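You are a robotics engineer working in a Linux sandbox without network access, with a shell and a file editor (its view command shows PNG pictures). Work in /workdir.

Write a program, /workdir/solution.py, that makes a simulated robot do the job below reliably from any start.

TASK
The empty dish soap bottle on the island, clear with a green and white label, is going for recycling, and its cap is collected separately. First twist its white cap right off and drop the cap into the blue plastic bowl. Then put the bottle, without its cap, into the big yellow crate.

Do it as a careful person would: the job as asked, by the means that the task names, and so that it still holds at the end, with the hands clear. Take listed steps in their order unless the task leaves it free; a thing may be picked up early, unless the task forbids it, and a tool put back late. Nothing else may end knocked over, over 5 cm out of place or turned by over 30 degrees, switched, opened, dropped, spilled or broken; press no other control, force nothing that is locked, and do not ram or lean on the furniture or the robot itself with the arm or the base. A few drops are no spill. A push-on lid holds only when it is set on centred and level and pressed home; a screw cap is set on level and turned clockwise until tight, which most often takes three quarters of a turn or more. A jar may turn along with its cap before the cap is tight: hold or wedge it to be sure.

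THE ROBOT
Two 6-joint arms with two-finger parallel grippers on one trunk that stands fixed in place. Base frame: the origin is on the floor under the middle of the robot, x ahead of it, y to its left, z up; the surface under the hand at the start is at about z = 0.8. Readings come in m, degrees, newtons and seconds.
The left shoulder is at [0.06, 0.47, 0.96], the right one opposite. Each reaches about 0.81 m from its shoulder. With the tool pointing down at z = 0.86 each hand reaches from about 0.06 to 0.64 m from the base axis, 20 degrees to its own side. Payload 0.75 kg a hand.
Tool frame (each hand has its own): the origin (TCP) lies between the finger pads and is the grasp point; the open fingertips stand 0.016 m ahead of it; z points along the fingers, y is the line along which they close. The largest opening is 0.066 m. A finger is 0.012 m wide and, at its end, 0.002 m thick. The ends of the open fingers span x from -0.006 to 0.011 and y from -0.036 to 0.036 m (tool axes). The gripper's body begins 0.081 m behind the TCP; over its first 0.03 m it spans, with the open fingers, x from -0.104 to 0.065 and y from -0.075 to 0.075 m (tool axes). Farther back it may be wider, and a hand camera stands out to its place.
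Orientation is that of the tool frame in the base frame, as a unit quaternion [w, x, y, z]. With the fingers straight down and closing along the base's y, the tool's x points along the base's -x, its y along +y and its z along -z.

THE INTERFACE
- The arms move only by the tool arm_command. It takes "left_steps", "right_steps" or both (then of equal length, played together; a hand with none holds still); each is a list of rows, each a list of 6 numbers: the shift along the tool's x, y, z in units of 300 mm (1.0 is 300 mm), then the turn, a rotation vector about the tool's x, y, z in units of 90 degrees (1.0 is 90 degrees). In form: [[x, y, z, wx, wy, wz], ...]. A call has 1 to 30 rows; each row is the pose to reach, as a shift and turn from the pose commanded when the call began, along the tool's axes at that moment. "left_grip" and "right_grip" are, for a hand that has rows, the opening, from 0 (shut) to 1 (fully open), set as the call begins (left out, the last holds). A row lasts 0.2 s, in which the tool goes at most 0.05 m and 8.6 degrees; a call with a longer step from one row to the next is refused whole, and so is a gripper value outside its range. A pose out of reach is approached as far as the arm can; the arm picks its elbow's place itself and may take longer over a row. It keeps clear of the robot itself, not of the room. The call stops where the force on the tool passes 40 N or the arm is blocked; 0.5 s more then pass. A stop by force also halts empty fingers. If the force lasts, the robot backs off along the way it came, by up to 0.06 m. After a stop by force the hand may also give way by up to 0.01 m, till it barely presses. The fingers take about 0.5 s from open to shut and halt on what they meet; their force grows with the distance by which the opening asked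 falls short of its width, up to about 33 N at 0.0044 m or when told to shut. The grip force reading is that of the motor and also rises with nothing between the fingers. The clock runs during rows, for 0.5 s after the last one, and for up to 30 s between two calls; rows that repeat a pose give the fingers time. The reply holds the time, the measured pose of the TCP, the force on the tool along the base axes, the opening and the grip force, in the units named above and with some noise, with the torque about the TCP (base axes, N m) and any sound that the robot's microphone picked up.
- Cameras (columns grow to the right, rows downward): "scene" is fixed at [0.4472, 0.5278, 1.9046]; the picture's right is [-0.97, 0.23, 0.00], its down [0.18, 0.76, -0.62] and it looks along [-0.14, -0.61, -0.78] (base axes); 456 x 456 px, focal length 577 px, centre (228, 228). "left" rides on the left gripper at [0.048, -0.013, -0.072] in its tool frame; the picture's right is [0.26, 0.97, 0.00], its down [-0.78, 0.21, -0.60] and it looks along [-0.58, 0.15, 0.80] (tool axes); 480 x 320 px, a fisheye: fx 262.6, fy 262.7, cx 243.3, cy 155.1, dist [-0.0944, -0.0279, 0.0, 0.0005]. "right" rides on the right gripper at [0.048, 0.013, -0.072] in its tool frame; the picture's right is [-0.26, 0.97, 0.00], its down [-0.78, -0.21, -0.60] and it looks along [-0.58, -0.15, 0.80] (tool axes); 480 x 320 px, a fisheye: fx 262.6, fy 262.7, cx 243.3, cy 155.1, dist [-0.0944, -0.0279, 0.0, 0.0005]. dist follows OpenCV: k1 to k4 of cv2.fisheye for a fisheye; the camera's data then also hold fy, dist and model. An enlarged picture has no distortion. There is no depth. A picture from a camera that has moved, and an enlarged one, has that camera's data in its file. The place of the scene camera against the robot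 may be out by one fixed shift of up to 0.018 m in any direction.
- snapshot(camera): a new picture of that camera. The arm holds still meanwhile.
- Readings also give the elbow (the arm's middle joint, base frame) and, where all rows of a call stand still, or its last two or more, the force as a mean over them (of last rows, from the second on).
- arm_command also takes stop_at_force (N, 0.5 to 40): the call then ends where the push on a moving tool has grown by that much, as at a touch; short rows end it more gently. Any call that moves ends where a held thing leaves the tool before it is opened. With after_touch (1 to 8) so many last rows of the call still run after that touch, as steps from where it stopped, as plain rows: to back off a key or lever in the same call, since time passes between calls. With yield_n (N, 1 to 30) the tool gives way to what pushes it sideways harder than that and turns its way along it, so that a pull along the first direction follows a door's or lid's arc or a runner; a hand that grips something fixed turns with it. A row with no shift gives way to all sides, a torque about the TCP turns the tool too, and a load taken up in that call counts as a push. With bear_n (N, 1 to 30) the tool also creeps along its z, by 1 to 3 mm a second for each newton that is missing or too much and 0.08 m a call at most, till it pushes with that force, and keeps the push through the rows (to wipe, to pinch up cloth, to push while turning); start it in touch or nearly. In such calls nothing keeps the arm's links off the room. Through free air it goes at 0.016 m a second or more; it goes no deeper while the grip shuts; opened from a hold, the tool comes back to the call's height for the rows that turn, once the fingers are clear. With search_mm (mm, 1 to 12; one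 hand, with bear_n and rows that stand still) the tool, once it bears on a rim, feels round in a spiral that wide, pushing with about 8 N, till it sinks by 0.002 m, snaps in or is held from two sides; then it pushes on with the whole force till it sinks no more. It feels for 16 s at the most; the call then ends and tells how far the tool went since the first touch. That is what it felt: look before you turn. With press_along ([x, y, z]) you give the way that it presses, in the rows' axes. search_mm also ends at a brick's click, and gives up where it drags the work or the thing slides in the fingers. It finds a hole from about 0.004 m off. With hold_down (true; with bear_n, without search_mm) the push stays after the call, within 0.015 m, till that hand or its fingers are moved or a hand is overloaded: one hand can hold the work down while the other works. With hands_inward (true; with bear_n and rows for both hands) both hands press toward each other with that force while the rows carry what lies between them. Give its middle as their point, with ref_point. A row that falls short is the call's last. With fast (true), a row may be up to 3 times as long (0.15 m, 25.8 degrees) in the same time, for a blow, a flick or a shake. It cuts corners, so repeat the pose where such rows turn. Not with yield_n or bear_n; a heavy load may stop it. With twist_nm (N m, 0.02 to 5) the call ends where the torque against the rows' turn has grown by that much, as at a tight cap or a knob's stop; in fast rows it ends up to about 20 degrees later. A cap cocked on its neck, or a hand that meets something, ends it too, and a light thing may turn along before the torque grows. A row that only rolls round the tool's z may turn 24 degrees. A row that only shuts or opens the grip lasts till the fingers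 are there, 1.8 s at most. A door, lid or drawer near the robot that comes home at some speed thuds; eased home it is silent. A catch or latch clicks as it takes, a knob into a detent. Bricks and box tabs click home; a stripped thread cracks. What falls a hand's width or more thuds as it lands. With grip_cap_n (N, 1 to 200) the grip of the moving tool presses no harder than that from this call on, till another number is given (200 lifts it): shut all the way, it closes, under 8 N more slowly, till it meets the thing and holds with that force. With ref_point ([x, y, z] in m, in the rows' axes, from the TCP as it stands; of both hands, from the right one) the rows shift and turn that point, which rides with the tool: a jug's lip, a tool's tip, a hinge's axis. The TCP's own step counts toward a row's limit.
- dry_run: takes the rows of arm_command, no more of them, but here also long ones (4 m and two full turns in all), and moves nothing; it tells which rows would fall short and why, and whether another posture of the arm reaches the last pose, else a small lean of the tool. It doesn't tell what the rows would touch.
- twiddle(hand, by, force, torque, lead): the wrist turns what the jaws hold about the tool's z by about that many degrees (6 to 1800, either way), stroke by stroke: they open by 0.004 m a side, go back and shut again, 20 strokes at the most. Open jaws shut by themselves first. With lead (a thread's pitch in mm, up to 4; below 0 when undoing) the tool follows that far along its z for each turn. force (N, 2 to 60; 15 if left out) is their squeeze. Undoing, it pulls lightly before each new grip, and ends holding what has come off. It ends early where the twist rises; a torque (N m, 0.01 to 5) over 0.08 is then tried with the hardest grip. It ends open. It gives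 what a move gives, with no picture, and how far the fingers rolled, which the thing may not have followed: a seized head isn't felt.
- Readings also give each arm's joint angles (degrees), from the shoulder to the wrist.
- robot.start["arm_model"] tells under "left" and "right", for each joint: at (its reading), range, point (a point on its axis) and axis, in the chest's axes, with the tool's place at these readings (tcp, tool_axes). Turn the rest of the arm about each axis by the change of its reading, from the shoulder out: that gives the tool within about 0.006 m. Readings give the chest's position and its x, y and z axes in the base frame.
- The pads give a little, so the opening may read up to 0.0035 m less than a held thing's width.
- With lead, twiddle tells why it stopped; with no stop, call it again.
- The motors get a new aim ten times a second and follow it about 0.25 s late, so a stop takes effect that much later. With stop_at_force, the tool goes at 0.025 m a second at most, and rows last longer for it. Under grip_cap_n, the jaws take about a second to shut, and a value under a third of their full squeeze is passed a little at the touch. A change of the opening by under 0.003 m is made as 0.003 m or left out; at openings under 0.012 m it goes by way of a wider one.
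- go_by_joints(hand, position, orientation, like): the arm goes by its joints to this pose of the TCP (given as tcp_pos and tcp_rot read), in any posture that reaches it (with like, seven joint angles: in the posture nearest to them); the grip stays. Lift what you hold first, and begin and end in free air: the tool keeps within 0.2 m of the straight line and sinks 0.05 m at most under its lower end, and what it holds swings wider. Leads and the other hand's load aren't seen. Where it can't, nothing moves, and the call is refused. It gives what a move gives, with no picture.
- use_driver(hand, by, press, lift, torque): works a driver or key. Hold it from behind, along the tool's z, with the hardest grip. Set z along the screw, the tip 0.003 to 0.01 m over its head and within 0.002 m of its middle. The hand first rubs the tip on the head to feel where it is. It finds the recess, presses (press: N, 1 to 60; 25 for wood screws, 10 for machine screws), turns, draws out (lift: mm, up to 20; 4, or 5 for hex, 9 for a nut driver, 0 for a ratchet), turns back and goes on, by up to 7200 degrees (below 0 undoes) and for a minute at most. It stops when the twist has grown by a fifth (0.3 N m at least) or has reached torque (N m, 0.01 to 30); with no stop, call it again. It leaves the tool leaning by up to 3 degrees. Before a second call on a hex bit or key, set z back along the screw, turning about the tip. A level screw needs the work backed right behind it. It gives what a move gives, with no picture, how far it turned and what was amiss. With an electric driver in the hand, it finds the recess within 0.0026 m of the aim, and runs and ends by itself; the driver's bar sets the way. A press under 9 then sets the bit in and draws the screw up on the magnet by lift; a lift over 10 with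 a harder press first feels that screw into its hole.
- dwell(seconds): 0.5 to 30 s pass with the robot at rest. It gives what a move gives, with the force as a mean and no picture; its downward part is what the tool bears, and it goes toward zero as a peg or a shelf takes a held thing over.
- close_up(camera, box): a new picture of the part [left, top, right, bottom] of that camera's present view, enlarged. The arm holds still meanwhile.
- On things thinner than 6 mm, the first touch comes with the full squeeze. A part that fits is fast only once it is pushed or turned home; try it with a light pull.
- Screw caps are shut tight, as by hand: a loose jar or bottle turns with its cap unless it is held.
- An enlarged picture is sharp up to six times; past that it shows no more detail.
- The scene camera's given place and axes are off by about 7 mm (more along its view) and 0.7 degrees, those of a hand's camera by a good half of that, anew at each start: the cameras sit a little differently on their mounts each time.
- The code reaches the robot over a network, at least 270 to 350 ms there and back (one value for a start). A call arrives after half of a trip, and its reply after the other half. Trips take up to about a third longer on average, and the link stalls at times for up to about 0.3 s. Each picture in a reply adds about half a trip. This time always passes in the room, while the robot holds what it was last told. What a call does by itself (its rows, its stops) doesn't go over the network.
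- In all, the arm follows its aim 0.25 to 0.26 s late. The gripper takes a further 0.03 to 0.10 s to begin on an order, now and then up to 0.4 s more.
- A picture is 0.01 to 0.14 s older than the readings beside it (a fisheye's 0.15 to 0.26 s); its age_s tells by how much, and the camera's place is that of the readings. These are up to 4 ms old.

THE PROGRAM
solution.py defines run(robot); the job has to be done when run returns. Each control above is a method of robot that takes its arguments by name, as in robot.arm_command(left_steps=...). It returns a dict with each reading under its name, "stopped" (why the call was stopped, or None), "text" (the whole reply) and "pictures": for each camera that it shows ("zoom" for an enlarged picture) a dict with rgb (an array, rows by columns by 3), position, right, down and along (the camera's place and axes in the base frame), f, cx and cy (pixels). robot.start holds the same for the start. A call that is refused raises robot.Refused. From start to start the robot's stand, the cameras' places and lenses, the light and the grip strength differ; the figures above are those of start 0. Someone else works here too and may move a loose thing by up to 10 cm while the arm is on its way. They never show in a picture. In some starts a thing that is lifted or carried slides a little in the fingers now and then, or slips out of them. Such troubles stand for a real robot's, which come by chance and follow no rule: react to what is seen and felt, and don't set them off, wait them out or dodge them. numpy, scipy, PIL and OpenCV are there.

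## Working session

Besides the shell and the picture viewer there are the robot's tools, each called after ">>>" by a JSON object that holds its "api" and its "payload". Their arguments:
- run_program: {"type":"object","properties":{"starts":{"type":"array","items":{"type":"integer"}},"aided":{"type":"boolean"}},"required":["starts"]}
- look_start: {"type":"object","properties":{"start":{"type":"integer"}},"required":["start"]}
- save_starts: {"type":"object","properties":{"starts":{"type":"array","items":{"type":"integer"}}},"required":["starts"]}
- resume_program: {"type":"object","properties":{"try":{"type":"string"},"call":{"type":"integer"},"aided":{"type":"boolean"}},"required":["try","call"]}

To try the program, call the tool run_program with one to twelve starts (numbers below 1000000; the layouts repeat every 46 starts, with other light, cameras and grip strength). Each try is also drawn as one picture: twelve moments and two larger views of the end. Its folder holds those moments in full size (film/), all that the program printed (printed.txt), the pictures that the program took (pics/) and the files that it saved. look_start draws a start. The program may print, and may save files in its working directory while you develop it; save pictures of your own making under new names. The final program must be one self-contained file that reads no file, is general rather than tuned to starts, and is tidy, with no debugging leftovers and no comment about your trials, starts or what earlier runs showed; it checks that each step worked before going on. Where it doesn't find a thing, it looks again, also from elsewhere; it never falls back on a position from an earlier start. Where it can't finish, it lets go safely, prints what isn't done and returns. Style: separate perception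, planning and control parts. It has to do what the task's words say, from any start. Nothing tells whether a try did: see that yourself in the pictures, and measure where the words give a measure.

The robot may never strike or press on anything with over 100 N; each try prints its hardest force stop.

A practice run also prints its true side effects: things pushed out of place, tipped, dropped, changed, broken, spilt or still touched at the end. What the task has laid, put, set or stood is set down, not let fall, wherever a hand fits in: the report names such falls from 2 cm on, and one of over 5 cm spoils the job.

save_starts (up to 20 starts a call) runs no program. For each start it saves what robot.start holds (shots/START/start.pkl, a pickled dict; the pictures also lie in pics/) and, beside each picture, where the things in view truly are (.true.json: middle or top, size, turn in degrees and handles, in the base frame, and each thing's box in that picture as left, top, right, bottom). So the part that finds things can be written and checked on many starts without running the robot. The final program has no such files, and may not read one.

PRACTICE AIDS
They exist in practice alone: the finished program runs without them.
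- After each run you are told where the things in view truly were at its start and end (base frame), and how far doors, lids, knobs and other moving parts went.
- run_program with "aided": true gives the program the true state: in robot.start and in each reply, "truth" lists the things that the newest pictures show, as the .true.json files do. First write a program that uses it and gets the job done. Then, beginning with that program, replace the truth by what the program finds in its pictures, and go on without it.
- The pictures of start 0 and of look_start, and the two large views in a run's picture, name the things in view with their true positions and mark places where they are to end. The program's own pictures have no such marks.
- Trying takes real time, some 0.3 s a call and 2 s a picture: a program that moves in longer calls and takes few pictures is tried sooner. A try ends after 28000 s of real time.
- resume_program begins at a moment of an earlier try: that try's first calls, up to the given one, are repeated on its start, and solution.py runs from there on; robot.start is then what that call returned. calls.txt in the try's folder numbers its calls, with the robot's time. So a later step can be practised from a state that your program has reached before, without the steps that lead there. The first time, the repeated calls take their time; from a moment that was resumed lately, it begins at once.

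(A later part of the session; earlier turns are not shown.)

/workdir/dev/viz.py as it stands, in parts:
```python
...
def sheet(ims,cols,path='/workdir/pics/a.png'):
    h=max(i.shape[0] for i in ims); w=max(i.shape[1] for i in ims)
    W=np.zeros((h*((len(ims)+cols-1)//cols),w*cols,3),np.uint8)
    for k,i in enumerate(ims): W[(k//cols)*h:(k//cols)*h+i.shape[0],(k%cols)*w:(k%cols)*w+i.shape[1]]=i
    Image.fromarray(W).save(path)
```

View /workdir/pics/a.png

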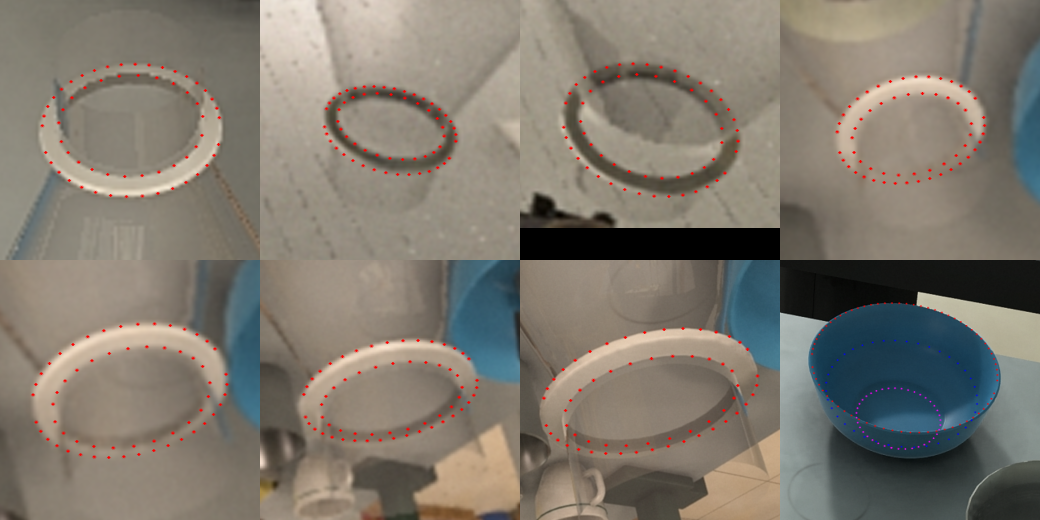

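```bash
cd /workdir && ls -la . src dev runs && cat src/a_head.py
```

```text
.:
total 64
drwxr-xr-x  8 agent agent  4096 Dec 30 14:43 .
drwxr-xr-x 22 root  root   4096 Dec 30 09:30 ..
drwxr-xr-x  2 agent agent  4096 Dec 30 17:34 dev
drwxr-xr-x  2 agent agent  4096 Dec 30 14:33 pics
drwxr-xr-x 15 agent agent  4096 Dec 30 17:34 runs
drwxr-xr-x 62 agent agent  4096 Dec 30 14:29 shots
-rw-r--r--  1 agent agent 27276 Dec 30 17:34 solution.py
drwxr-xr-x  2 agent agent  4096 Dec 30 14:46 src
drwxr-xr-x  3 agent agent  4096 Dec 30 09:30 start0
-rw-r--r--  1 agent agent   931 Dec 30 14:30 summ.py

dev:
total 56
drwxr-xr-x 2 agent agent 4096 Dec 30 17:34 .
drwxr-xr-x 8 agent agent 4096 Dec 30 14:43 ..
-rw-r--r-- 1 agent agent 3207 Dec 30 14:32 base.py
-rw-r--r-- 1 agent agent 1401 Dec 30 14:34 cam.py
-rw-r--r-- 1 agent agent 1563 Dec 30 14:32 e1.py
-rw-r--r-- 1 agent agent 1657 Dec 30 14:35 e2.py
-rw-r--r-- 1 agent agent 1807 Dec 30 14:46 e3.py
-rw-r--r-- 1 agent agent  880 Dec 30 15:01 e4.py
-rw-r--r-- 1 agent agent 1773 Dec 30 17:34 e5.py
-rw-r--r-- 1 agent agent  118 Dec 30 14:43 load.py
-rw-r--r-- 1 agent agent  345 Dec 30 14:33 mont.py
-rw-r--r-- 1 agent agent 1139 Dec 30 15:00 show.py
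-rw-r--r-- 1 agent agent 1462 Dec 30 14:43 viz.py
-rw-r--r-- 1 agent agent 2243 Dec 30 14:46 wrap.py

runs:
total 60
drwxr-xr-x 15 agent agent 4096 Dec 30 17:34 .
drwxr-xr-x  8 agent agent 4096 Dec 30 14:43 ..
drwxr-xr-x  4 agent agent 4096 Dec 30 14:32 004_start6
drwxr-xr-x  4 agent agent 4096 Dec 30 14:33 005_start6
drwxr-xr-x  4 agent agent 4096 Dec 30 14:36 006_start0
drwxr-xr-x  4 agent agent 4096 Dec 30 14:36 006_start1
drwxr-xr-x  4 agent agent 4096 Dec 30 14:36 006_start11
drwxr-xr-x  4 agent agent 4096 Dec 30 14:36 006_start2
drwxr-xr-x  4 agent agent 4096 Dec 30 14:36 006_start25
drwxr-xr-x  4 agent agent 4096 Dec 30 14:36 006_start4
drwxr-xr-x  4 agent agent 4096 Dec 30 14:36 006_start8
drwxr-xr-x  4 agent agent 4096 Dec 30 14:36 006_start9
drwxr-xr-x  4 agent agent 4096 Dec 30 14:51 007_start2
drwxr-xr-x  4 agent agent 4096 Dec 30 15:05 008_start2
drwxr-xr-x  4 agent agent 4096 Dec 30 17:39 009_start2

src:
total 36
drwxr-xr-x 2 agent agent  4096 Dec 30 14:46 .
drwxr-xr-x 8 agent agent  4096 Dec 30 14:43 ..
-rw-r--r-- 1 agent agent  3143 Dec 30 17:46 a_head.py
-rw-r--r-- 1 agent agent 16761 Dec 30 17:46 b_percept.py
-rw-r--r-- 1 agent agent  4001 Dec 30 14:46 d_control.py
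"""Twist the cap off the dish soap bottle, drop it in the blue bowl and stand the bottle in the yellow crate.

The left hand holds the bottle from the side while the right hand unscrews the cap from above. The right hand
then takes the cap to the bowl and carries the bottle by its neck into the crate. Every grasp is aimed with the
hand's own camera, because the arms' readings are less exact than the room that the fingers have.

Parts: geometry, perception, planning, control, and the job's steps. Lengths are in metres, angles in degrees.
"""
import itertools
from dataclasses import dataclass, replace

import cv2
import numpy as np
from scipy import ndimage
from scipy.optimize import least_squares
from scipy.spatial.transform import Rotation

# The things' own measures. Heights on the bottle count from its foot.
TABLE_Z = 0.80
BODY_RADIUS = 0.0295
BAND_BOTTOM, BAND_TOP, LABEL_TOP = 0.043, 0.0717, 0.120
CAP_RADIUS, CAP_BOTTOM, CAP_TOP = 0.0161, 0.2005, 0.216
RING_INNER, RING_OUTER, RING_BOTTOM, RING_TOP = 0.0135, 0.0165, 0.195, 0.198
BOWL_RADIUS, BOWL_HEIGHT = 0.075, 0.060
CRATE_SIZE, CRATE_HEIGHT, CRATE_FLOOR = (0.30, 0.40), 0.170, 0.015

UP = np.array([0.0, 0.0, 1.0])


# ------------------------------------------------------------------------------------------------ geometry

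def unit(vectors):
    vectors = np.asarray(vectors, float)
    return vectors / (np.linalg.norm(vectors, axis=-1, keepdims=True) + 1e-12)


def across(vector, axis):
    """The part of a vector that is square to a unit axis."""
    return vector - axis * (vector @ axis)


def rotation(vector):
    return Rotation.from_rotvec(vector, degrees=True).as_matrix()


def rotation_vector(matrix):
    return Rotation.from_matrix(matrix).as_rotvec(degrees=True)


def angle_between(a, b):
    return float(np.degrees(np.arccos(np.clip(unit(a) @ unit(b), -1, 1))))


def swing(a, b):
    """The smallest rotation that takes direction a to direction b."""
    return rotation(unit(np.cross(a, b)) * angle_between(a, b))


def level(heading):
    return np.array([np.cos(np.radians(heading)), np.sin(np.radians(heading)), 0.0])


def heading_of(vector):
    return float(np.degrees(np.arctan2(vector[1], vector[0])))


def tool_axes(heading, pitch):
    """Axes of a tool that points along a heading, pitched down from level, with its jaws closing level."""
    z = level(heading) * np.cos(np.radians(pitch)) - UP * np.sin(np.radians(pitch))
    y = level(heading + 90)
    return np.column_stack([np.cross(y, z), y, z])


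@dataclass
class Pose:
    """A tool's place and axes."""
    point: np.ndarray
    axes: np.ndarray

    def shifted(self, shift):
        return Pose(self.point + shift, self.axes)

    def backed(self, distance):
        return self.shifted(-distance * self.axes[:, 2])

    def local(self, points):
        return (points - self.point) @ self.axes


@dataclass
class Sighting:
    """Where a round thing is: a point on its axis, the axis, and how much of its outline bore that out."""
    foot: np.ndarray
    axis: np.ndarray
    support: float = 0.0

    def at(self, height):
        return self.foot + height * self.axis
```

```bash
cd /workdir && cat src/b_percept.py
```

```text
# ---------------------------------------------------------------------------------------------- perception

DIRECTIONS = 12                          # edge directions that the coarse search tells apart
EDGE, GREEN_EDGE, BRIGHT_EDGE = range(3)  # any edge; green on its inner side; brighter on its inner side


class View:
    """A picture with its camera, and the colour and edge maps that are made from it."""

    def __init__(self, picture):
        self.rgb = np.asarray(picture["rgb"])
        self.size = np.array(self.rgb.shape[1::-1])
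        self.eye = np.array(picture["position"], float)
        left, _, right = np.linalg.svd(np.column_stack([picture[k] for k in ("right", "down", "along")]))
        self.axes = left @ right
        self.focal = np.array([picture["f"], picture.get("fy", picture["f"])], float)
        self.centre = np.array([picture["cx"], picture["cy"]], float)
        self.fisheye = np.array(picture["dist"], float) if picture.get("model") == "fisheye" else None
        self.log = np.log(cv2.GaussianBlur(self.rgb.astype(np.float32), (0, 0), 0.7) + 12)
        red, green, blue = np.moveaxis(self.log, 2, 0)
        self.bright = self.log.mean(axis=2)
        self.greenness = green - np.maximum(red, blue)
        self.green = self.greenness > 0.17
        self.blue = (blue - red > 0.42) & (blue > green - 0.03)
        self.yellow = (np.minimum(red, green) - blue > 0.45) & (red - green < 0.42) & (green - red < 0.15)
        self.dark = (self.log.max(axis=2) < np.log(85)) & (np.ptp(self.log, axis=2) < 0.22)

    def _bend(self, theta):
        return theta * np.polyval([*self.fisheye[::-1], 1.0], theta ** 2)

    def project(self, points):
        local = (np.asarray(points) - self.eye) @ self.axes
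        if self.fisheye is None:
            return local[..., :2] / np.maximum(local[..., 2:], 1e-3) * self.focal + self.centre
        theta = np.arctan2(np.hypot(local[..., 0], local[..., 1]), local[..., 2])
        radius = self._bend(np.minimum(theta, 1.2)) + 5 * np.maximum(theta - 1.2, 0)
        return unit(local[..., :2]) * radius[..., None] * self.focal + self.centre

    def rays(self, pixels):
        flat = (np.asarray(pixels, float) - self.centre) / self.focal
        if self.fisheye is None:
            return unit(np.concatenate([flat, np.ones_like(flat[..., :1])], axis=-1)) @ self.axes.T
        table = np.linspace(0, 1.2, 200)
        theta = np.interp(np.linalg.norm(flat, axis=-1), self._bend(table), table)[..., None]
        return np.concatenate([unit(flat) * np.sin(theta), np.cos(theta)], axis=-1) @ self.axes.T

    def on_level(self, pixel, z):
        """The point at height z that a pixel shows, or None."""
        ray = self.rays(pixel)
        reach = (z - self.eye[2]) / ray[2] if abs(ray[2]) > 0.05 else -1
        return self.eye + reach * ray if reach > 0 else None

    def holds(self, pixels):
        inside = np.all((pixels > 2) & (pixels < self.size - 2), axis=-1)
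        if self.fisheye is not None:
            inside &= np.linalg.norm((pixels - self.centre) / self.focal, axis=-1) < 0.9
        return inside

    def scale(self, point):
        """Pixels to the metre at a point."""
        return self.focal[0] / np.linalg.norm(point - self.eye)

    @staticmethod
    def sample(image, pixels):
        where = [pixels[..., 1] - 0.5, pixels[..., 0] - 0.5]
        return ndimage.map_coordinates(np.asarray(image, np.float32), where, order=1, mode="nearest")

    def responses(self):
        """How well each pixel's neighbourhood suits an edge with each normal, 0 to 1."""
        if not hasattr(self, "_responses"):
            smooth = cv2.GaussianBlur(self.log, (0, 0), 0.8)
            gx, gy = (cv2.Sobel(smooth, cv2.CV_32F, dx, 1 - dx, ksize=3) / 8 for dx in (1, 0))
            turns = np.arange(DIRECTIONS) * np.pi / DIRECTIONS
            slopes = [np.linalg.norm(gx * np.float32(np.cos(a)) + gy * np.float32(np.sin(a)), axis=2) for a in turns]
            self._responses = []
            for k, slope in enumerate(slopes):
                clean = np.maximum(slope - 2.0 * slopes[(k + DIRECTIONS // 2) % DIRECTIONS], 0)
                spread = cv2.dilate(clean / (clean + 0.025), np.ones((3, 3), np.uint8))
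                self._responses.append(cv2.GaussianBlur(spread, (0, 0), 1.0))
        return self._responses


@dataclass
class Outline:
    """Points on a thing's visible edges, each with the edge's direction, a way to its inner side and its kind."""
    points: np.ndarray
    along: np.ndarray
    inward: np.ndarray
    kinds: np.ndarray

    @staticmethod
    def join(parts):
        return Outline(*(np.concatenate([getattr(p, k) for p in parts]) for k in ("points", "along", "inward", "kinds")))

    def seen_in(self, view):
        """The points' pixels and the edges' normals there, which point to the inner side."""
        pixels = view.project(self.points)
        tangents = unit(view.project(self.points + 1e-4 * self.along) - pixels)
        normals = tangents[:, ::-1] * [1, -1]
        inner = np.sum((view.project(self.points + 1e-4 * self.inward) - pixels) * normals, axis=1)
        return pixels, normals * np.where(inner < 0, -1, 1)[:, None]


class RoundThing:
    """Draws the rims and sides of something round, as they lie for an eye."""

    def __init__(self, sighting, eye):
        self.sighting, self.axis = sighting, sighting.axis
        offset = across(eye - sighting.foot, self.axis)
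        self.distance, self.eye_height = np.linalg.norm(offset), (eye - sighting.foot) @ self.axis
        self.near = unit(offset)
        self.side = np.cross(self.axis, self.near)

    def _radial(self, turns):
        return np.cos(turns)[:, None] * self.near + np.sin(turns)[:, None] * self.side

    def _limb(self, radius):
        return np.arccos(min(radius / max(self.distance, 1e-6), 0.95))

    def rim(self, height, radius, count, front, body, kind=EDGE):
        """The front or back arc of a rim. Body is +1 where the wall rises from the rim and -1 where it hangs."""
        limb = self._limb(radius)
        share = (np.arange(count) + 0.5) / count * 2 - 1
        radial = self._radial(0.92 * limb * share if front else np.pi + (np.pi - limb) * share)
        inward = np.tile(body * self.axis, (count, 1)) if front else -radial
        return Outline(self.sighting.at(height) + radius * radial, np.cross(self.axis, radial), inward,
                       np.full(count, kind))

    def sides(self, bottom, top, radius, count, kind=EDGE):
        heights = np.tile(bottom + (top - bottom) * (np.arange(count) + 0.5) / count, 2)
        radial = self._radial(np.repeat([-1, 1], count) * self._limb(radius))
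        return Outline(self.sighting.foot + heights[:, None] * self.axis + radius * radial,
                       np.tile(self.axis, (2 * count, 1)), -radial, np.full(2 * count, kind))


def label_outline(thing):
    return [thing.rim(BAND_BOTTOM, BODY_RADIUS, 10, True, +1, GREEN_EDGE),
            thing.rim(BAND_TOP, BODY_RADIUS, 14, True, -1, GREEN_EDGE),
            thing.sides(BAND_BOTTOM, BAND_TOP, BODY_RADIUS, 4, GREEN_EDGE),
            thing.sides(BAND_TOP, LABEL_TOP, BODY_RADIUS, 10),
            thing.rim(LABEL_TOP, BODY_RADIUS, 16, True, -1),
            thing.rim(LABEL_TOP, BODY_RADIUS, 16, False, -1)]


def cap_outline(thing, bottom=CAP_BOTTOM):
    top = bottom + CAP_TOP - CAP_BOTTOM
    if thing.eye_height > top:
        return [thing.rim(top, CAP_RADIUS, 30, False, -1, BRIGHT_EDGE), thing.rim(bottom, CAP_RADIUS, 12, True, +1),
                thing.sides(bottom, top, CAP_RADIUS, 3, BRIGHT_EDGE)]
    return [thing.rim(top, CAP_RADIUS, 14, True, -1), thing.rim(bottom, CAP_RADIUS, 10, True, +1),
            thing.sides(bottom, top, CAP_RADIUS, 6)]


def capped_bottle(sighting, eye):
    thing = RoundThing(sighting, eye)
    return Outline.join(label_outline(thing) + cap_outline(thing))


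def ring_outline(thing):
    """The white ring that stays on the neck."""
    upper, lower = (RING_TOP, RING_BOTTOM) if thing.eye_height > RING_TOP else (RING_BOTTOM, RING_TOP)
    body = 1 if upper > lower else -1
    return [thing.rim(upper, RING_OUTER, 20, False, body), thing.rim(lower, RING_OUTER, 16, True, body),
            thing.rim(upper, RING_INNER, 12, True, -body), thing.rim(upper, RING_INNER, 12, False, body)]


def open_bottle(sighting, eye):
    thing = RoundThing(sighting, eye)
    return Outline.join(label_outline(thing) + ring_outline(thing))


def edges_near(view, pixels, normals, kinds, reach):
    """For each outline point, the offset along its normal to the likeliest edge, and that edge's strength."""
    offsets = np.arange(-reach - 1, reach + 1.01, 0.25)
    line = pixels[:, None] + normals[:, None] * offsets[:, None]
    tangents = (normals[:, ::-1] * [1, -1])[:, None]
    colour = np.stack([sum(view.sample(view.log[..., c], line + k * tangents) for k in (-1.2, 0, 1.2)) / 3
                       for c in range(3)], axis=-1)
    step, offsets = colour[:, 8:] - colour[:, :-8], offsets[4:-4]
    strength = np.linalg.norm(step, axis=2) / np.sqrt(3)
    greener = step[..., 1] - (step[..., 0] + step[..., 2]) / 2 > 0.01
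    brighter = step.sum(axis=2) > 0
    strength *= np.where(kinds[:, None] == GREEN_EDGE, greener, np.where(kinds[:, None] == BRIGHT_EDGE, brighter, True))
    peaks = strength >= ndimage.maximum_filter1d(strength, 7, axis=1)
    peaks[:, [0, -1]] = False
    merit = peaks * strength / (strength + 0.06) * np.exp(-(offsets / reach) ** 2)
    best = merit.argmax(axis=1)
    rows = np.arange(len(best))
    return offsets[best], strength[rows, best] * peaks[rows, best]


class Aligner:
    """Finds a round thing in a view by laying its outline over the picture's edges.

    The unknowns are the shift of a point on its axis (at the height `pivot`) and the lean of the axis. They are
    counted in units of how far the guess may be out: `spread` in metres and `lean` in degrees.
    """

    def __init__(self, view, shape, guess, pivot, spread, lean):
        self.view, self.shape, self.guess, self.pivot, self.spread, self.lean = view, shape, guess, pivot, spread, lean
        sight = unit(guess.at(pivot) - view.eye)
        sideways = unit(np.cross(guess.axis, sight))
        self.shifts = np.array([sideways, np.cross(sight, sideways), sight])
        self.leans = np.array([sideways, np.cross(guess.axis, sideways)])

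    def sighting(self, x):
        axis = unit(self.guess.axis + np.radians(self.lean) * x[3:] @ self.leans)
        return Sighting(self.guess.at(self.pivot) + self.spread * x[:3] @ self.shifts - self.pivot * axis, axis)

    def outline(self, x):
        return self.shape(self.sighting(x), self.view.eye)

    def pixels(self, x):
        return self.view.project(self.outline(x).points)

    def _trial_values(self, k):
        """Values of an unknown that lie close enough for one of them to match the picture's shape."""
        moved = self.pixels(np.eye(5)[k]) - self.pixels(np.zeros(5))
        change = np.percentile(np.linalg.norm(moved - moved.mean(axis=0), axis=1), 80)
        count = int(np.clip(np.round(1.8 * change / 4.0), 0, 3))
        return np.linspace(-1.8, 1.8, 2 * count + 3)[1:-1] * (count + 1) / (count + 0.5)

    def candidates(self, keep):
        """Slides the outline, at several distances and leans, over the picture and returns the best matches."""
        view = self.view
        sigma = self.spread * view.scale(self.guess.at(self.pivot))
        reach = int(np.clip(2.5 * sigma, 6, 110))
        grid = np.arange(-reach, reach + 1)
        far = 0.012 * (grid[:, None] ** 2 + grid ** 2) / sigma ** 2
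        pad = 2 * reach + 1
        maps = [np.pad(m, pad, constant_values=0.15) for m in view.responses()]
        green = np.pad(cv2.blur(view.green.astype(np.float32), (3, 3)), pad, constant_values=0.3)
        found = []
        for rest in itertools.product(*(self._trial_values(k) for k in (2, 3, 4))):
            x = np.array([0, 0, *rest])
            outline = self.outline(x)
            pixels, normals = outline.seen_in(view)
            which = np.round(np.arctan2(normals[:, 1], normals[:, 0]) / np.pi * DIRECTIONS).astype(int) % DIRECTIONS
            total = np.zeros((pad, pad), np.float32)
            for pixel, normal, k, kind in zip(pixels, normals, which, outline.kinds):
                u, v = np.clip(pixel, 2 - reach, view.size + reach - 3).astype(int) + pad - reach
                patch = maps[k][v:v + pad, u:u + pad]
                if kind == GREEN_EDGE:
                    u, v = np.array([u, v]) + np.round(2 * normal).astype(int)
                    patch = patch * (0.4 + green[v:v + pad, u:u + pad])
                total += patch
            total = total / len(pixels) - far - 0.006 * x @ x
            v, u = np.unravel_index(total.argmax(), total.shape)
            found.append((total[v, u], x, pixels + [u - reach, v - reach]))
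        found.sort(key=lambda f: -f[0])
        return [least_squares(lambda y: np.r_[(self.pixels(y) - goal).ravel() / 4, y], x, max_nfev=8).x
                for _, x, goal in found[:keep]]

    def refine(self, x):
        """Pulls the outline onto the nearest edges; returns the unknowns and the share of it that lies on edges."""
        for reach in (5, 3.5, 2.5, 2, 2):
            outline = self.outline(x)
            pixels, normals = outline.seen_in(self.view)
            offsets, strength = edges_near(self.view, pixels, normals, outline.kinds, reach)
            weights = self.view.holds(pixels) * strength / (strength + 0.05)
            slopes = np.stack([np.sum((self.pixels(x + 0.01 * e) - pixels) * normals, axis=1) / 0.01
                               for e in np.eye(5)], axis=1)
            change = np.zeros(5)
            for _ in range(6):
                firm = weights / (1 + ((slopes @ change - offsets) / (0.3 * reach)) ** 2)
                change = np.linalg.solve(slopes.T @ (slopes * firm[:, None]) + np.eye(5), slopes.T @ (firm * offsets) - x)
            x = x + change
        on_edge = (strength > 0.03) & (np.abs(slopes @ change - offsets) < 1.0) & self.view.holds(pixels)
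        free = self.view.holds(pixels) & (self.view.sample(self.view.dark, pixels + 2 * normals) < 0.5)
        return x, np.sum(on_edge & free) / max(free.sum(), 0.6 * len(free))

    def best(self, keep=4):
        x, support = max((self.refine(x) for x in self.candidates(keep)), key=lambda r: r[1] - 0.004 * r[0] @ r[0])
        return replace(self.sighting(x), support=float(support))


# A finger's edges as its hand's camera sees them: (start, end, samples) in tool axes, y from the inner face.
FINGER_EDGES = (((0.0144, 0.0138, -0.012), (0.0085, 0.0024, 0.016), 12),
                ((0.0075, 0.0002, 0.016), (-0.0001, 0.0002, 0.016), 3),
                ((-0.0011, 0.0001, 0.016), (-0.0189, 0.0049, -0.035), 16))


def finger_outline(tool, opening):
    parts = []
    for side, (start, end, count) in itertools.product((-1, 1), FINGER_EDGES):
        start, end, core = ((np.array(p) + [0, opening / 2, 0]) * [1, side, 1] for p in (start, end, (0.002, 0.006, -0.01)))
        points = start + (end - start) * np.linspace(0.12, 0.88, count)[:, None]
        parts.append(Outline(tool.point + points @ tool.axes.T, np.tile(tool.axes @ unit(end - start), (count, 1)),
                             (core - points) @ tool.axes.T, np.full(count, EDGE)))
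    return Outline.join(parts)


def camera_offset(view, tool, opening, brightness):
    """How far a hand's camera sits from its given place, in tool axes, judged from the dark fingers' outline."""
    outline = finger_outline(tool, opening)
    _, normals = outline.seen_in(view)

    def pixels(offset):
        return view.project(outline.points - (offset @ tool.axes.T)[..., None, :])

    span = np.arange(-0.012, 0.0121, 0.0012)
    trials = np.array(list(itertools.product(span, span, span[::2]))) @ (tool.axes.T @ view.axes).T
    soft = cv2.GaussianBlur(brightness, (0, 0), 1.5)
    tried = pixels(trials)
    offset = trials[np.mean(view.sample(soft, tried - 3 * normals) - view.sample(soft, tried + 3 * normals), axis=1).argmax()]
    for reach in (5, 2.5, 2):
        steps = np.arange(-reach - 1, reach + 1.01, 0.25)
        profile = view.sample(brightness, pixels(offset)[:, None] + normals[:, None] * steps[:, None])
        fall = profile[:, :-8] - profile[:, 8:]
        edge = pixels(offset) + normals * steps[4:-4][fall.argmax(axis=1), None]
        clear = fall.max(axis=1) > 0.1
        offset = least_squares(lambda o: np.r_[clear * np.sum((pixels(o) - edge) * normals, axis=1), o / 0.006],
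                               offset, loss="soft_l1", f_scale=0.5, x_scale=0.001).x
    return offset, float(np.mean(clear & (np.abs(np.sum((pixels(offset) - edge) * normals, axis=1)) < 1)))
```

```bash
cd /workdir && cat src/d_control.py dev/wrap.py dev/show.py dev/load.py dev/base.py
```

```text
# ------------------------------------------------------------------------------------------------- control

class Link:
    """Calls the robot and keeps its latest readings."""

    def __init__(self, robot):
        self.robot, self.readings = robot, robot.start

    def call(self, name, **arguments):
        reply = getattr(self.robot, name)(**arguments)
        if "left_tcp_pos" in reply:
            self.readings = reply
        return reply


class Arm:
    """One arm with its gripper and its camera."""

    def __init__(self, link, side):
        self.link, self.side = link, side
        view = View(link.readings["pictures"][side])
        self.mount = Pose(self.pose.local(view.eye), self.pose.axes.T @ view.axes)
        self.finger_pictures = []
        self.camera_offset = np.zeros(3)
        self._calibrate(view, self.pose)

    @property
    def pose(self):
        readings = self.link.readings
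        w, x, y, z = readings[f"{self.side}_tcp_rot"]
        return Pose(np.array(readings[f"{self.side}_tcp_pos"], float), Rotation.from_quat([x, y, z, w]).as_matrix())

    @property
    def opening(self):
        return self.link.readings[f"{self.side}_gripper_width"]

    def _calibrate(self, view, tool):
        """Refines the camera's place on the hand from the first few pictures of the open fingers."""
        if self.opening > 0.065 and len(self.finger_pictures) < 4:
            self.finger_pictures.append(np.clip(view.log.max(axis=2), np.log(42), np.log(150)))
            offset, support = camera_offset(view, tool, self.opening, np.mean(self.finger_pictures, axis=0))
            if support > 0.5:
                self.camera_offset = offset

    def look(self):
        """A new picture, with the tool's pose at that moment as its `tool`."""
        view = View(self.link.call("snapshot", camera=self.side)["pictures"][self.side])
        axes = view.axes @ self.mount.axes.T
        view.tool = Pose(view.eye - axes @ self.mount.point, axes)
        self._calibrate(view, view.tool)
        view.eye = view.eye + axes @ self.camera_offset
        return view

    def _rows(self, waypoints, step):
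        start, rows = self.pose, []
        for a, b in zip([start, *waypoints], waypoints):
            turn = rotation_vector(a.axes.T @ b.axes)
            count = int(np.ceil(max(np.linalg.norm(b.point - a.point) / step, np.linalg.norm(turn) / 7.0, 1)))
            for share in np.arange(1, count + 1) / count:
                shift = start.local(a.point + share * (b.point - a.point))
                axes = start.axes.T @ a.axes @ rotation(share * turn)
                rows.append([*(shift / 0.3), *(rotation_vector(axes) / 90)])
        return rows

    def command(self, rows, grip=None, **options):
        if grip is not None:
            options[f"{self.side}_grip"] = float(grip)
        return self.link.call("arm_command", **{f"{self.side}_steps": np.array(rows, float).tolist()}, **options)

    def move(self, *waypoints, step=0.035, **options):
        """Goes through the poses in straight lines. Returns why it was stopped, or None."""
        while len(rows := self._rows(waypoints, step)) > 30:
            if len(waypoints) > 1:
                stopped, waypoints = self.move(waypoints[0], step=step, **options), waypoints[1:]
            else:
                stopped = self.command(rows[:min(len(rows) // 2, 30)], **options)["stopped"]
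            if stopped:
                return stopped
        return self.command(rows, **options)["stopped"]

    def settle(self, target, within=0.0015, tries=3, step=0.02):
        """Goes to a pose and takes up what the joints' friction leaves over."""
        for _ in range(tries):
            stopped = self.move(target, step=step)
            if stopped or np.linalg.norm(self.pose.point - target.point) < within:
                return stopped
        return None

    def grip(self, opening, **options):
        self.command([[0] * 6], grip=opening, **options)
        return self.opening



# dev-only recording
import pickle, traceback, time
np.set_printoptions(suppress=True,linewidth=200,precision=4)
_LOG=[]; _NOTES=[]
def note(*a):
    _NOTES.append(f"[{sum(1 for e in _LOG if e[0]!='fit')}] "+' '.join(str(x) for x in a))
class _Rec:
    def __init__(s,r): s._r=r; s.start=r.start; s.Refused=r.Refused
    def __getattr__(s,n):
        def f(**k):
            try: o=getattr(s._r,n)(**k)
            except Exception as e:
                note(n,'REFUSED',e); raise
            _LOG.append((n,k,o))
            if 'left_tcp_pos' in o:
                for h in ('left','right'):
                    if h+'_steps' in k or k.get('hand')==h:
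                        head=o['text'].split('t: ')[0].strip().replace('\n',' ')
                        extra=[l for l in o['text'].split('\n') if not l.startswith(('t:','left_','right_','chest','left joints','right joints'))]
                        note(n[:4],h[0],f"t={o['t']}",'n',len(k.get(h+'_steps',[])),{a:b for a,b in k.items() if not a.endswith('steps') and a!='hand'} or '',o[h+'_tcp_pos'],'F',o[h+'_wrist_force'],'Mz',o[h+'_moment'][2],'w',o[h+'_gripper_width'],o[h+'_grip_force'],'q',[round(v) for i,v in enumerate(o[h+'_joint angles']) if i!=2],o['stopped'] or '',' | '.join(extra))
            return o
        return f
_best=Aligner.best
def _b(self,*a,**k):
    s=_best(self,*a,**k); v=self.view
    nm=getattr(self.shape,'__name__','shape')
    note('   fit',nm,'at',s.at(self.pivot),'moved',np.round((s.at(self.pivot)-self.guess.at(self.pivot))*1000,1),'axis',np.round(np.degrees(s.axis[:2]),1),f'sup {s.support:.2f}',('tool '+str(np.round(v.tool.local(s.at(self.pivot))*1000,1))) if hasattr(v,'tool') else '')
    _LOG.append(('fit',dict(shape=nm,guess=(self.guess.foot,self.guess.axis),pivot=self.pivot,spread=self.spread,lean=self.lean,eye=v.eye,call=[i for i,e in enumerate(_LOG) if e[0]!='fit' and any(p['rgb'] is v.rgb for p in e[2].get('pictures',{}).values())]),dict(foot=s.foot,axis=s.axis,support=s.support,px=v.project(self.shape(s,v.eye).points))))
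    return s
Aligner.best=_b
_run=run
def run(robot):
    try: _run(_Rec(robot))
    finally:
        pickle.dump((robot.start,_LOG),open('log.pkl','wb')); open('notes.txt','w').write('\n'.join(_NOTES)+'\n')
# show.py RUN first last [cols] : pictures of a run with the fits drawn in
import sys
exec(open('/workdir/dev/load.py').read())
start,L=pickle.load(open(glob.glob(f'/workdir/runs/{sys.argv[1]}*/log.pkl')[0],'rb'))
lo,hi=int(sys.argv[2]),int(sys.argv[3]); cols=int(sys.argv[4]) if len(sys.argv)>4 else 4
ims=[];n=0
for i,(name,k,o) in enumerate(L):
    if name=='fit': continue
    n+=1
    if lo<=n<=hi:
        for c,p in o.get('pictures',{}).items():
            fits=[e[2] for e in L if e[0]=='fit' and i in e[1]['call']]
            im=p['rgb'].copy()
            for f,col in zip(sorted(fits,key=lambda f:-f['support']),[(255,0,0),(0,0,255)]):
                for q in f['px']:
                    if np.all(np.abs(q)<3000): cv2.circle(im,tuple(np.round((q-0.5)*16).astype(int)),9,col,-1,cv2.LINE_AA,4)
            if im.shape[0]>320: im=cv2.resize(im,(im.shape[1]*320//im.shape[0],320),interpolation=cv2.INTER_AREA)
            t=f"{n} {k.get('camera')} "+' '.join(f"{f['support']:.2f}" for f in fits)
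            cv2.putText(im,t,(3,14),0,0.5,(0,0,0),3); cv2.putText(im,t,(3,14),0,0.5,(255,255,0),1); ims.append(im)
sheet(ims,cols)
for _f in ('src/a_head.py','src/b_percept.py','dev/viz.py'):
    exec(compile(open('/workdir/'+_f).read(),_f,'exec'))
import numpy as np, cv2, pickle, time
from scipy.spatial.transform import Rotation as Rot

def unit(v):
    v=np.asarray(v,float); return v/np.linalg.norm(v)
def qmat(q):
    return Rot.from_quat([q[1],q[2],q[3],q[0]]).as_matrix()
def frame(heading, pitch, roll=0.0):
    """heading deg (azimuth of tool z), pitch deg below horizontal, roll about tool z"""
    h,p=np.radians(heading),np.radians(pitch)
    z=np.array([np.cos(h)*np.cos(p),np.sin(h)*np.cos(p),-np.sin(p)])
    y=np.array([-np.sin(h),np.cos(h),0])
    R=np.column_stack([np.cross(y,z),y,z])
    return R@Rot.from_euler('z',roll,degrees=True).as_matrix()
SH={'left':np.array([0.06,0.47,0.96]),'right':np.array([0.06,-0.47,0.96])}
def ik(hand,p,R):
    w=np.asarray(p)-0.2*R[:,2]-SH[hand]
    az=np.arctan2(w[1],w[0]); r=np.hypot(w[0],w[1]); d=np.linalg.norm(w)
    L1,L2=0.3059,0.30
    if d>L1+L2: return None
    th=np.arctan2(r,w[2])
    a=th-np.arccos((L1*L1+d*d-L2*L2)/(2*L1*d)); f=th+np.arccos((L2*L2+d*d-L1*L1)/(2*L2*d))
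    u=np.array([np.cos(az),np.sin(az),0]); e=SH[hand]+L1*(np.sin(a)*u+np.cos(a)*np.array([0,0,1]))
    fd=np.sin(f)*u+np.cos(f)*np.array([0,0,1])
    side=np.array([-np.sin(az),np.cos(az),0]); dn=np.cross(side,fd)
    z=R[:,2]
    q6=np.degrees(np.arccos(np.clip(fd@z,-1,1))); q5=np.degrees(np.arctan2(z@side,z@dn))
    return dict(az=np.degrees(az),q2=np.degrees(a)-11.2,q4=np.degrees(f-a)+11.2,q5=q5,q6=q6,elbow=e,wrist=w+SH[hand],d=d)

class Bot:
    def __init__(s,robot):
        s.r=robot; s.o=robot.start; s.n=0; s.log=[]
    def pose(s,h):
        return np.array(s.o[h+'_tcp_pos']),qmat(s.o[h+'_tcp_rot'])
    def call(s,name,**kw):
        o=getattr(s.r,name)(**kw); s.n+=1
        s.log.append((name,kw,o))
        if 'left_tcp_pos' in o: s.o=o
        return o
    def rows(s,h,p,R,step=0.04,turn=7.5):
        p0,R0=s.pose(h)
        d=R0.T@(np.asarray(p)-p0); w=Rot.from_matrix(R0.T@R).as_rotvec(degrees=True)
        n=int(max(1,np.ceil(np.linalg.norm(d)/step),np.ceil(np.linalg.norm(w)/turn)))
        return [list(np.r_[d/0.3,w/90]*k/n) for k in range(1,n+1)]
    def move(s,h,p,R,grip=None,step=0.04,turn=7.5,**kw):
        rows=s.rows(h,p,R,step,turn)
        while len(rows)>30:
            s.call('arm_command',**{h+'_steps':rows[:20]},**kw); rows=s.rows(h,p,R,step,turn)
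        if grip is not None: kw[h+'_grip']=grip
        s.call('arm_command',**{h+'_steps':rows},**kw)
        s.rep(h,p,R)
        return s.o
    def rep(s,h,p=None,R=None):
        p1,R1=s.pose(h); o=s.o
        e='' if p is None else f"err {np.round((p1-p)*1000,1)} {np.round(Rot.from_matrix(R1@R.T).as_rotvec(degrees=True),1)}"
        print(s.n,f"t={o['t']}",h,p1,e,'F',o[h+'_wrist_force'],'M',o[h+'_moment'],'w',o[h+'_gripper_width'],o[h+'_grip_force'],'q',o[h+'_joint angles'],o['stopped'],list(o.get('pictures',{})))
    def save(s):
        pickle.dump(s.log,open('log.pkl','wb'))
def truth(o,name):
    t=o['truth']
    if isinstance(t,dict): 
        for v in t.values():
            if isinstance(v,dict): v=v.get('things',[])
            if isinstance(v,list):
                for x in v:
                    if x['name']==name: return x
    else:
        for x in t:
            if x['name']==name: return x
```

```bash
cd /workdir && cat dev/e3.py dev/e4.py dev/e5.py
```

```text
SH={'left':np.array([0.06,0.47,0.96]),'right':np.array([0.06,-0.47,0.96])}
def run(robot):
    link=Link(robot); L=Arm(link,'left'); R=Arm(link,'right')
    B=np.array([t for t in robot.start['truth'] if t['name']=='dish soap bottle'][0]['centre']); B[2]=0.8
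    s=Sighting(B,UP); hd=heading_of(B-SH['left'])
    L.move(Pose(B+0.35*UP-0.22*level(hd),tool_axes(hd,65)),Pose(B+0.22*UP-0.18*level(hd),tool_axes(hd,45)))
    s=Aligner(L.look(),capped_bottle,s,0.12,0.02,4).best()
    def grasp(s):
        return Pose(s.at(0.115),swing(UP,s.axis)@tool_axes(heading_of(s.foot-SH['left']),15))
    L.move(grasp(s).backed(0.11))
    for back in (0.07,0.04,0.0):
        s=Aligner(L.look(),capped_bottle,s,0.115,0.006,2).best()
        L.settle(grasp(s).backed(back),tries=2)
    s=Aligner(L.look(),capped_bottle,s,0.115,0.004,1.5).best()
    note('cam',L.camera_offset)
    L.grip(0)
    s=Aligner(L.look(),capped_bottle,s,0.115,0.004,1.5).best()
    hr=heading_of(B-SH['right'])
    s=Sighting(s.foot,UP)
    def top(s): return Pose(s.at(0.218),swing(UP,s.axis)@tool_axes(hr,90))
    R.move(top(s).shifted(0.08*UP-0.04*level(hr)))
    s=Aligner(R.look(),capped_bottle,s,0.21,0.015,4).best()
    for back in (0.035,0.0):
        R.settle(top(s).backed(back))
        s=Aligner(R.look(),capped_bottle,s,0.21,0.004,1.5).best()
    note('cam',R.camera_offset)
    L.look()
    R.grip(0)
    L.look()
    for k in range(2):
        o=link.call('twiddle',hand='right',by=-720,force=30,torque=1.5,lead=-3)
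        note([ (t['name'],t['centre'],t['yaw'],t['tilt']) for t in link.call('snapshot',camera='left')['truth'] if 'soap' in t['name']])
        if R.opening<0.034: break
    R.look()
    R.move(R.pose.backed(0.04),step=0.01)
    L.look(); R.look()
    R.move(R.pose.shifted(-0.06*level(hr)+0.03*UP))
    R.look()
def run(robot):
    link=Link(robot)
    L=Arm.__new__(Arm); L.link=link; L.side='left'
    R=Arm.__new__(Arm); R.link=link; R.side='right'
    def tr():
        note([ (t['centre'],t['yaw'],t['tilt']) for t in link.call('snapshot',camera='left')['truth'] if 'soap' in t['name']],'L',L.pose.point,link.readings['left_wrist_force'])
    def roll(a,lead=0.0,per=15):
        n=int(np.ceil(abs(a)/per))
        R.command([[0,0,-lead*abs(a)/360*k/n/0.3,0,0,a/90*k/n] for k in range(1,n+1)])
    for k in range(2):
        roll(-80,0.003); tr()
    for s in range(2):
        R.grip(0.66); tr()
        roll(320,per=23)
        R.grip(0); tr()
        for k in range(4):
            roll(-80,0.003); tr()
    R.move(R.pose.backed(0.012),step=0.01); tr()
    link.call('snapshot',camera='right')
    R.move(R.pose.backed(0.012),step=0.01); tr()
    link.call('snapshot',camera='right')
SH={'left':np.array([0.06,0.47,0.96]),'right':np.array([0.06,-0.47,0.96])}
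def zoom(link,v,P,m):
    c=v.project(P); r=m*v.scale(P)
    link.call('close_up',camera='scene',box=[int(x) for x in np.clip(np.r_[c-r,c+r],0,456)])
def run(robot):
    link=Link(robot)
    L=Arm.__new__(Arm); L.link=link; L.side='left'
    R=Arm.__new__(Arm); R.link=link; R.side='right'
    def tr(c='right'):
        note([ (t['centre'],t['yaw'],t['tilt']) for t in link.call('snapshot',camera=c)['truth'] if 'soap' in t['name'] or 'bowl' in t['name']])
    B=np.array([0.37,-0.103,0.8]); W=np.array([0.39,0.11,0.8]); C=np.array([0.4,-0.45,0.8])
    hr=heading_of(B-SH['right']); hw=heading_of(W-SH['right'])
    R.move(R.pose.shifted(0.03*UP))
    tr('left')
    R.command([[0,0,0,0,0,158/90*k/8] for k in range(1,9)])
    tr()
    L.grip(1); L.move(L.pose.backed(0.06),step=0.015); tr('left')
    L.move(L.pose.backed(0.05).shifted(0.05*UP),Pose(np.array([0.28,0.3,1.12]),tool_axes(-40,70)))
    sc=View(link.call('snapshot',camera='scene')['pictures']['scene'])
    zoom(link,sc,B+0.11*UP,0.13)
    R.move(Pose(B+0.30*UP+0.03*level(hr+90),tool_axes(hr+4,70)),Pose(W+0.26*UP-0.06*level(hw),tool_axes(hw,60)))
    tr()
    R.move(Pose(W+0.16*UP-0.03*level(hw),tool_axes(hw,60)))
    tr()
    R.move(Pose(W+0.075*UP-0.01*level(hw),tool_axes(hw,60)))
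    tr()
    zoom(link,sc,W+0.1*UP,0.2)
    R.grip(0.8); tr()
    R.move(Pose(W+0.16*UP-0.03*level(hw),tool_axes(hw,60)),grip=1)
    tr()
    zoom(link,sc,W+0.03*UP,0.1)
    g=Pose(B+0.203*UP,tool_axes(hr,60))
    R.move(Pose(W+0.28*UP-0.08*level(hw),tool_axes(hw,60)),g.backed(0.11))
    tr()
    R.move(g.backed(0.07)); tr()
    R.move(g.backed(0.04)); tr()
    R.settle(g); tr()
    link.call('close_up',camera='right',box=[150,60,330,240])
```

```bash
cd /workdir && cat dev/viz.py dev/mont.py && python3 - <<'E'
exec(open('dev/load.py').read())
ims=[]
for n in range(12):
    s=pickle.load(open(f'shots/{n}/start.pkl','rb'))
    im=s['pictures']['scene']['rgb'].copy()
    cv2.putText(im,str(n),(3,14),0,0.5,(255,255,0),1); ims.append(im)
sheet(ims,4)
E
cat shots/0/pics/000_scene.true.json | head -c 2500; nproc
```

```text
import pickle, json, glob, time
import numpy as np, cv2
from PIL import Image
np.set_printoptions(suppress=True,linewidth=200,precision=4)
def qm(q): return Rotation.from_quat([q[1],q[2],q[3],q[0]]).as_matrix()
def overlay(view,outlines,S=2,crop=None,txt=None,size=None):
    im=cv2.resize(view.rgb,None,fx=S,fy=S,interpolation=cv2.INTER_CUBIC)
    allp=[]
    for o,col in zip(outlines,[(255,0,0),(0,0,255),(255,0,255),(0,255,255)]):
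        px=view.project(o.points if hasattr(o,'points') else o); allp.append(px)
        for p in px:
            if np.all(np.abs(p)<5000): cv2.circle(im,tuple(np.round((p*S-0.5)*16).astype(int)),14,col,-1,cv2.LINE_AA,4)
    if crop:
        px=allp[0][view.holds(allp[0])]
        c=((px.min(0)+px.max(0))/2*S).astype(int) if len(px) else view.size*S//2
        big=np.pad(im,((crop[1],crop[1]),(crop[0],crop[0]),(0,0)))
        im=big[c[1]+crop[1]//2:c[1]+crop[1]//2+crop[1],c[0]+crop[0]//2:c[0]+crop[0]//2+crop[0]].copy()
    if size: im=cv2.resize(im,size,interpolation=cv2.INTER_AREA)
    if txt: cv2.putText(im,txt,(3,14),0,0.45,(0,0,0),3); cv2.putText(im,txt,(3,14),0,0.45,(255,255,0),1)
    return im
def sheet(ims,cols,path='/workdir/pics/a.png'):
    h=max(i.shape[0] for i in ims); w=max(i.shape[1] for i in ims)
    W=np.zeros((h*((len(ims)+cols-1)//cols),w*cols,3),np.uint8)
    for k,i in enumerate(ims): W[(k//cols)*h:(k//cols)*h+i.shape[0],(k%cols)*w:(k%cols)*w+i.shape[1]]=i
    Image.fromarray(W).save(path)
import sys,glob
from PIL import Image
out=sys.argv[1]; cols=int(sys.argv[2]); fs=sys.argv[3:]
ims=[Image.open(f).convert('RGB') for f in fs]
w=max(i.width for i in ims); h=max(i.height for i in ims)
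W=Image.new('RGB',(w*cols,h*((len(ims)+cols-1)//cols)))
for k,i in enumerate(ims): W.paste(i,((k%cols)*w,(k//cols)*h))
W.save(out); print(W.size)
{"time_s": 0.0, "things": [{"name": "dish soap bottle", "centre": [0.37, -0.05, 0.906], "size": [0.058, 0.058, 0.213], "yaw": -90.0, "tilt": 0, "foot_top_z": [0.8, 1.013], "box": [192, 282, 223, 343]}, {"name": "recycling crate", "centre": [0.4, -0.4, 0.885], "size": [0.4, 0.3, 0.17], "yaw": -90.0, "tilt": 0, "foot_top_z": [0.8, 0.97], "handles": [[0.4, -0.205, 0.955], [0.4, -0.595, 0.955]], "box": [87, 99, 246, 286]}, {"name": "dish soap bottle cap", "centre": [0.37, -0.05, 1.008], "size": [0.032, 0.032, 0.016], "yaw": -90.0, "tilt": 0, "foot_top_z": [1.0, 1.016], "box": [196, 268, 214, 287]}, {"name": "coffee mill crank", "centre": [0.642, 0.377, 0.95], "handles": [[0.625, 0.39, 0.95]], "moves": "turns", "axis": [0.0, -1.0, 0.0], "pivot": [0.71, 0.342, 0.95], "now": 0.0, "shut_open": [0.0, 360.0]}]}2
```

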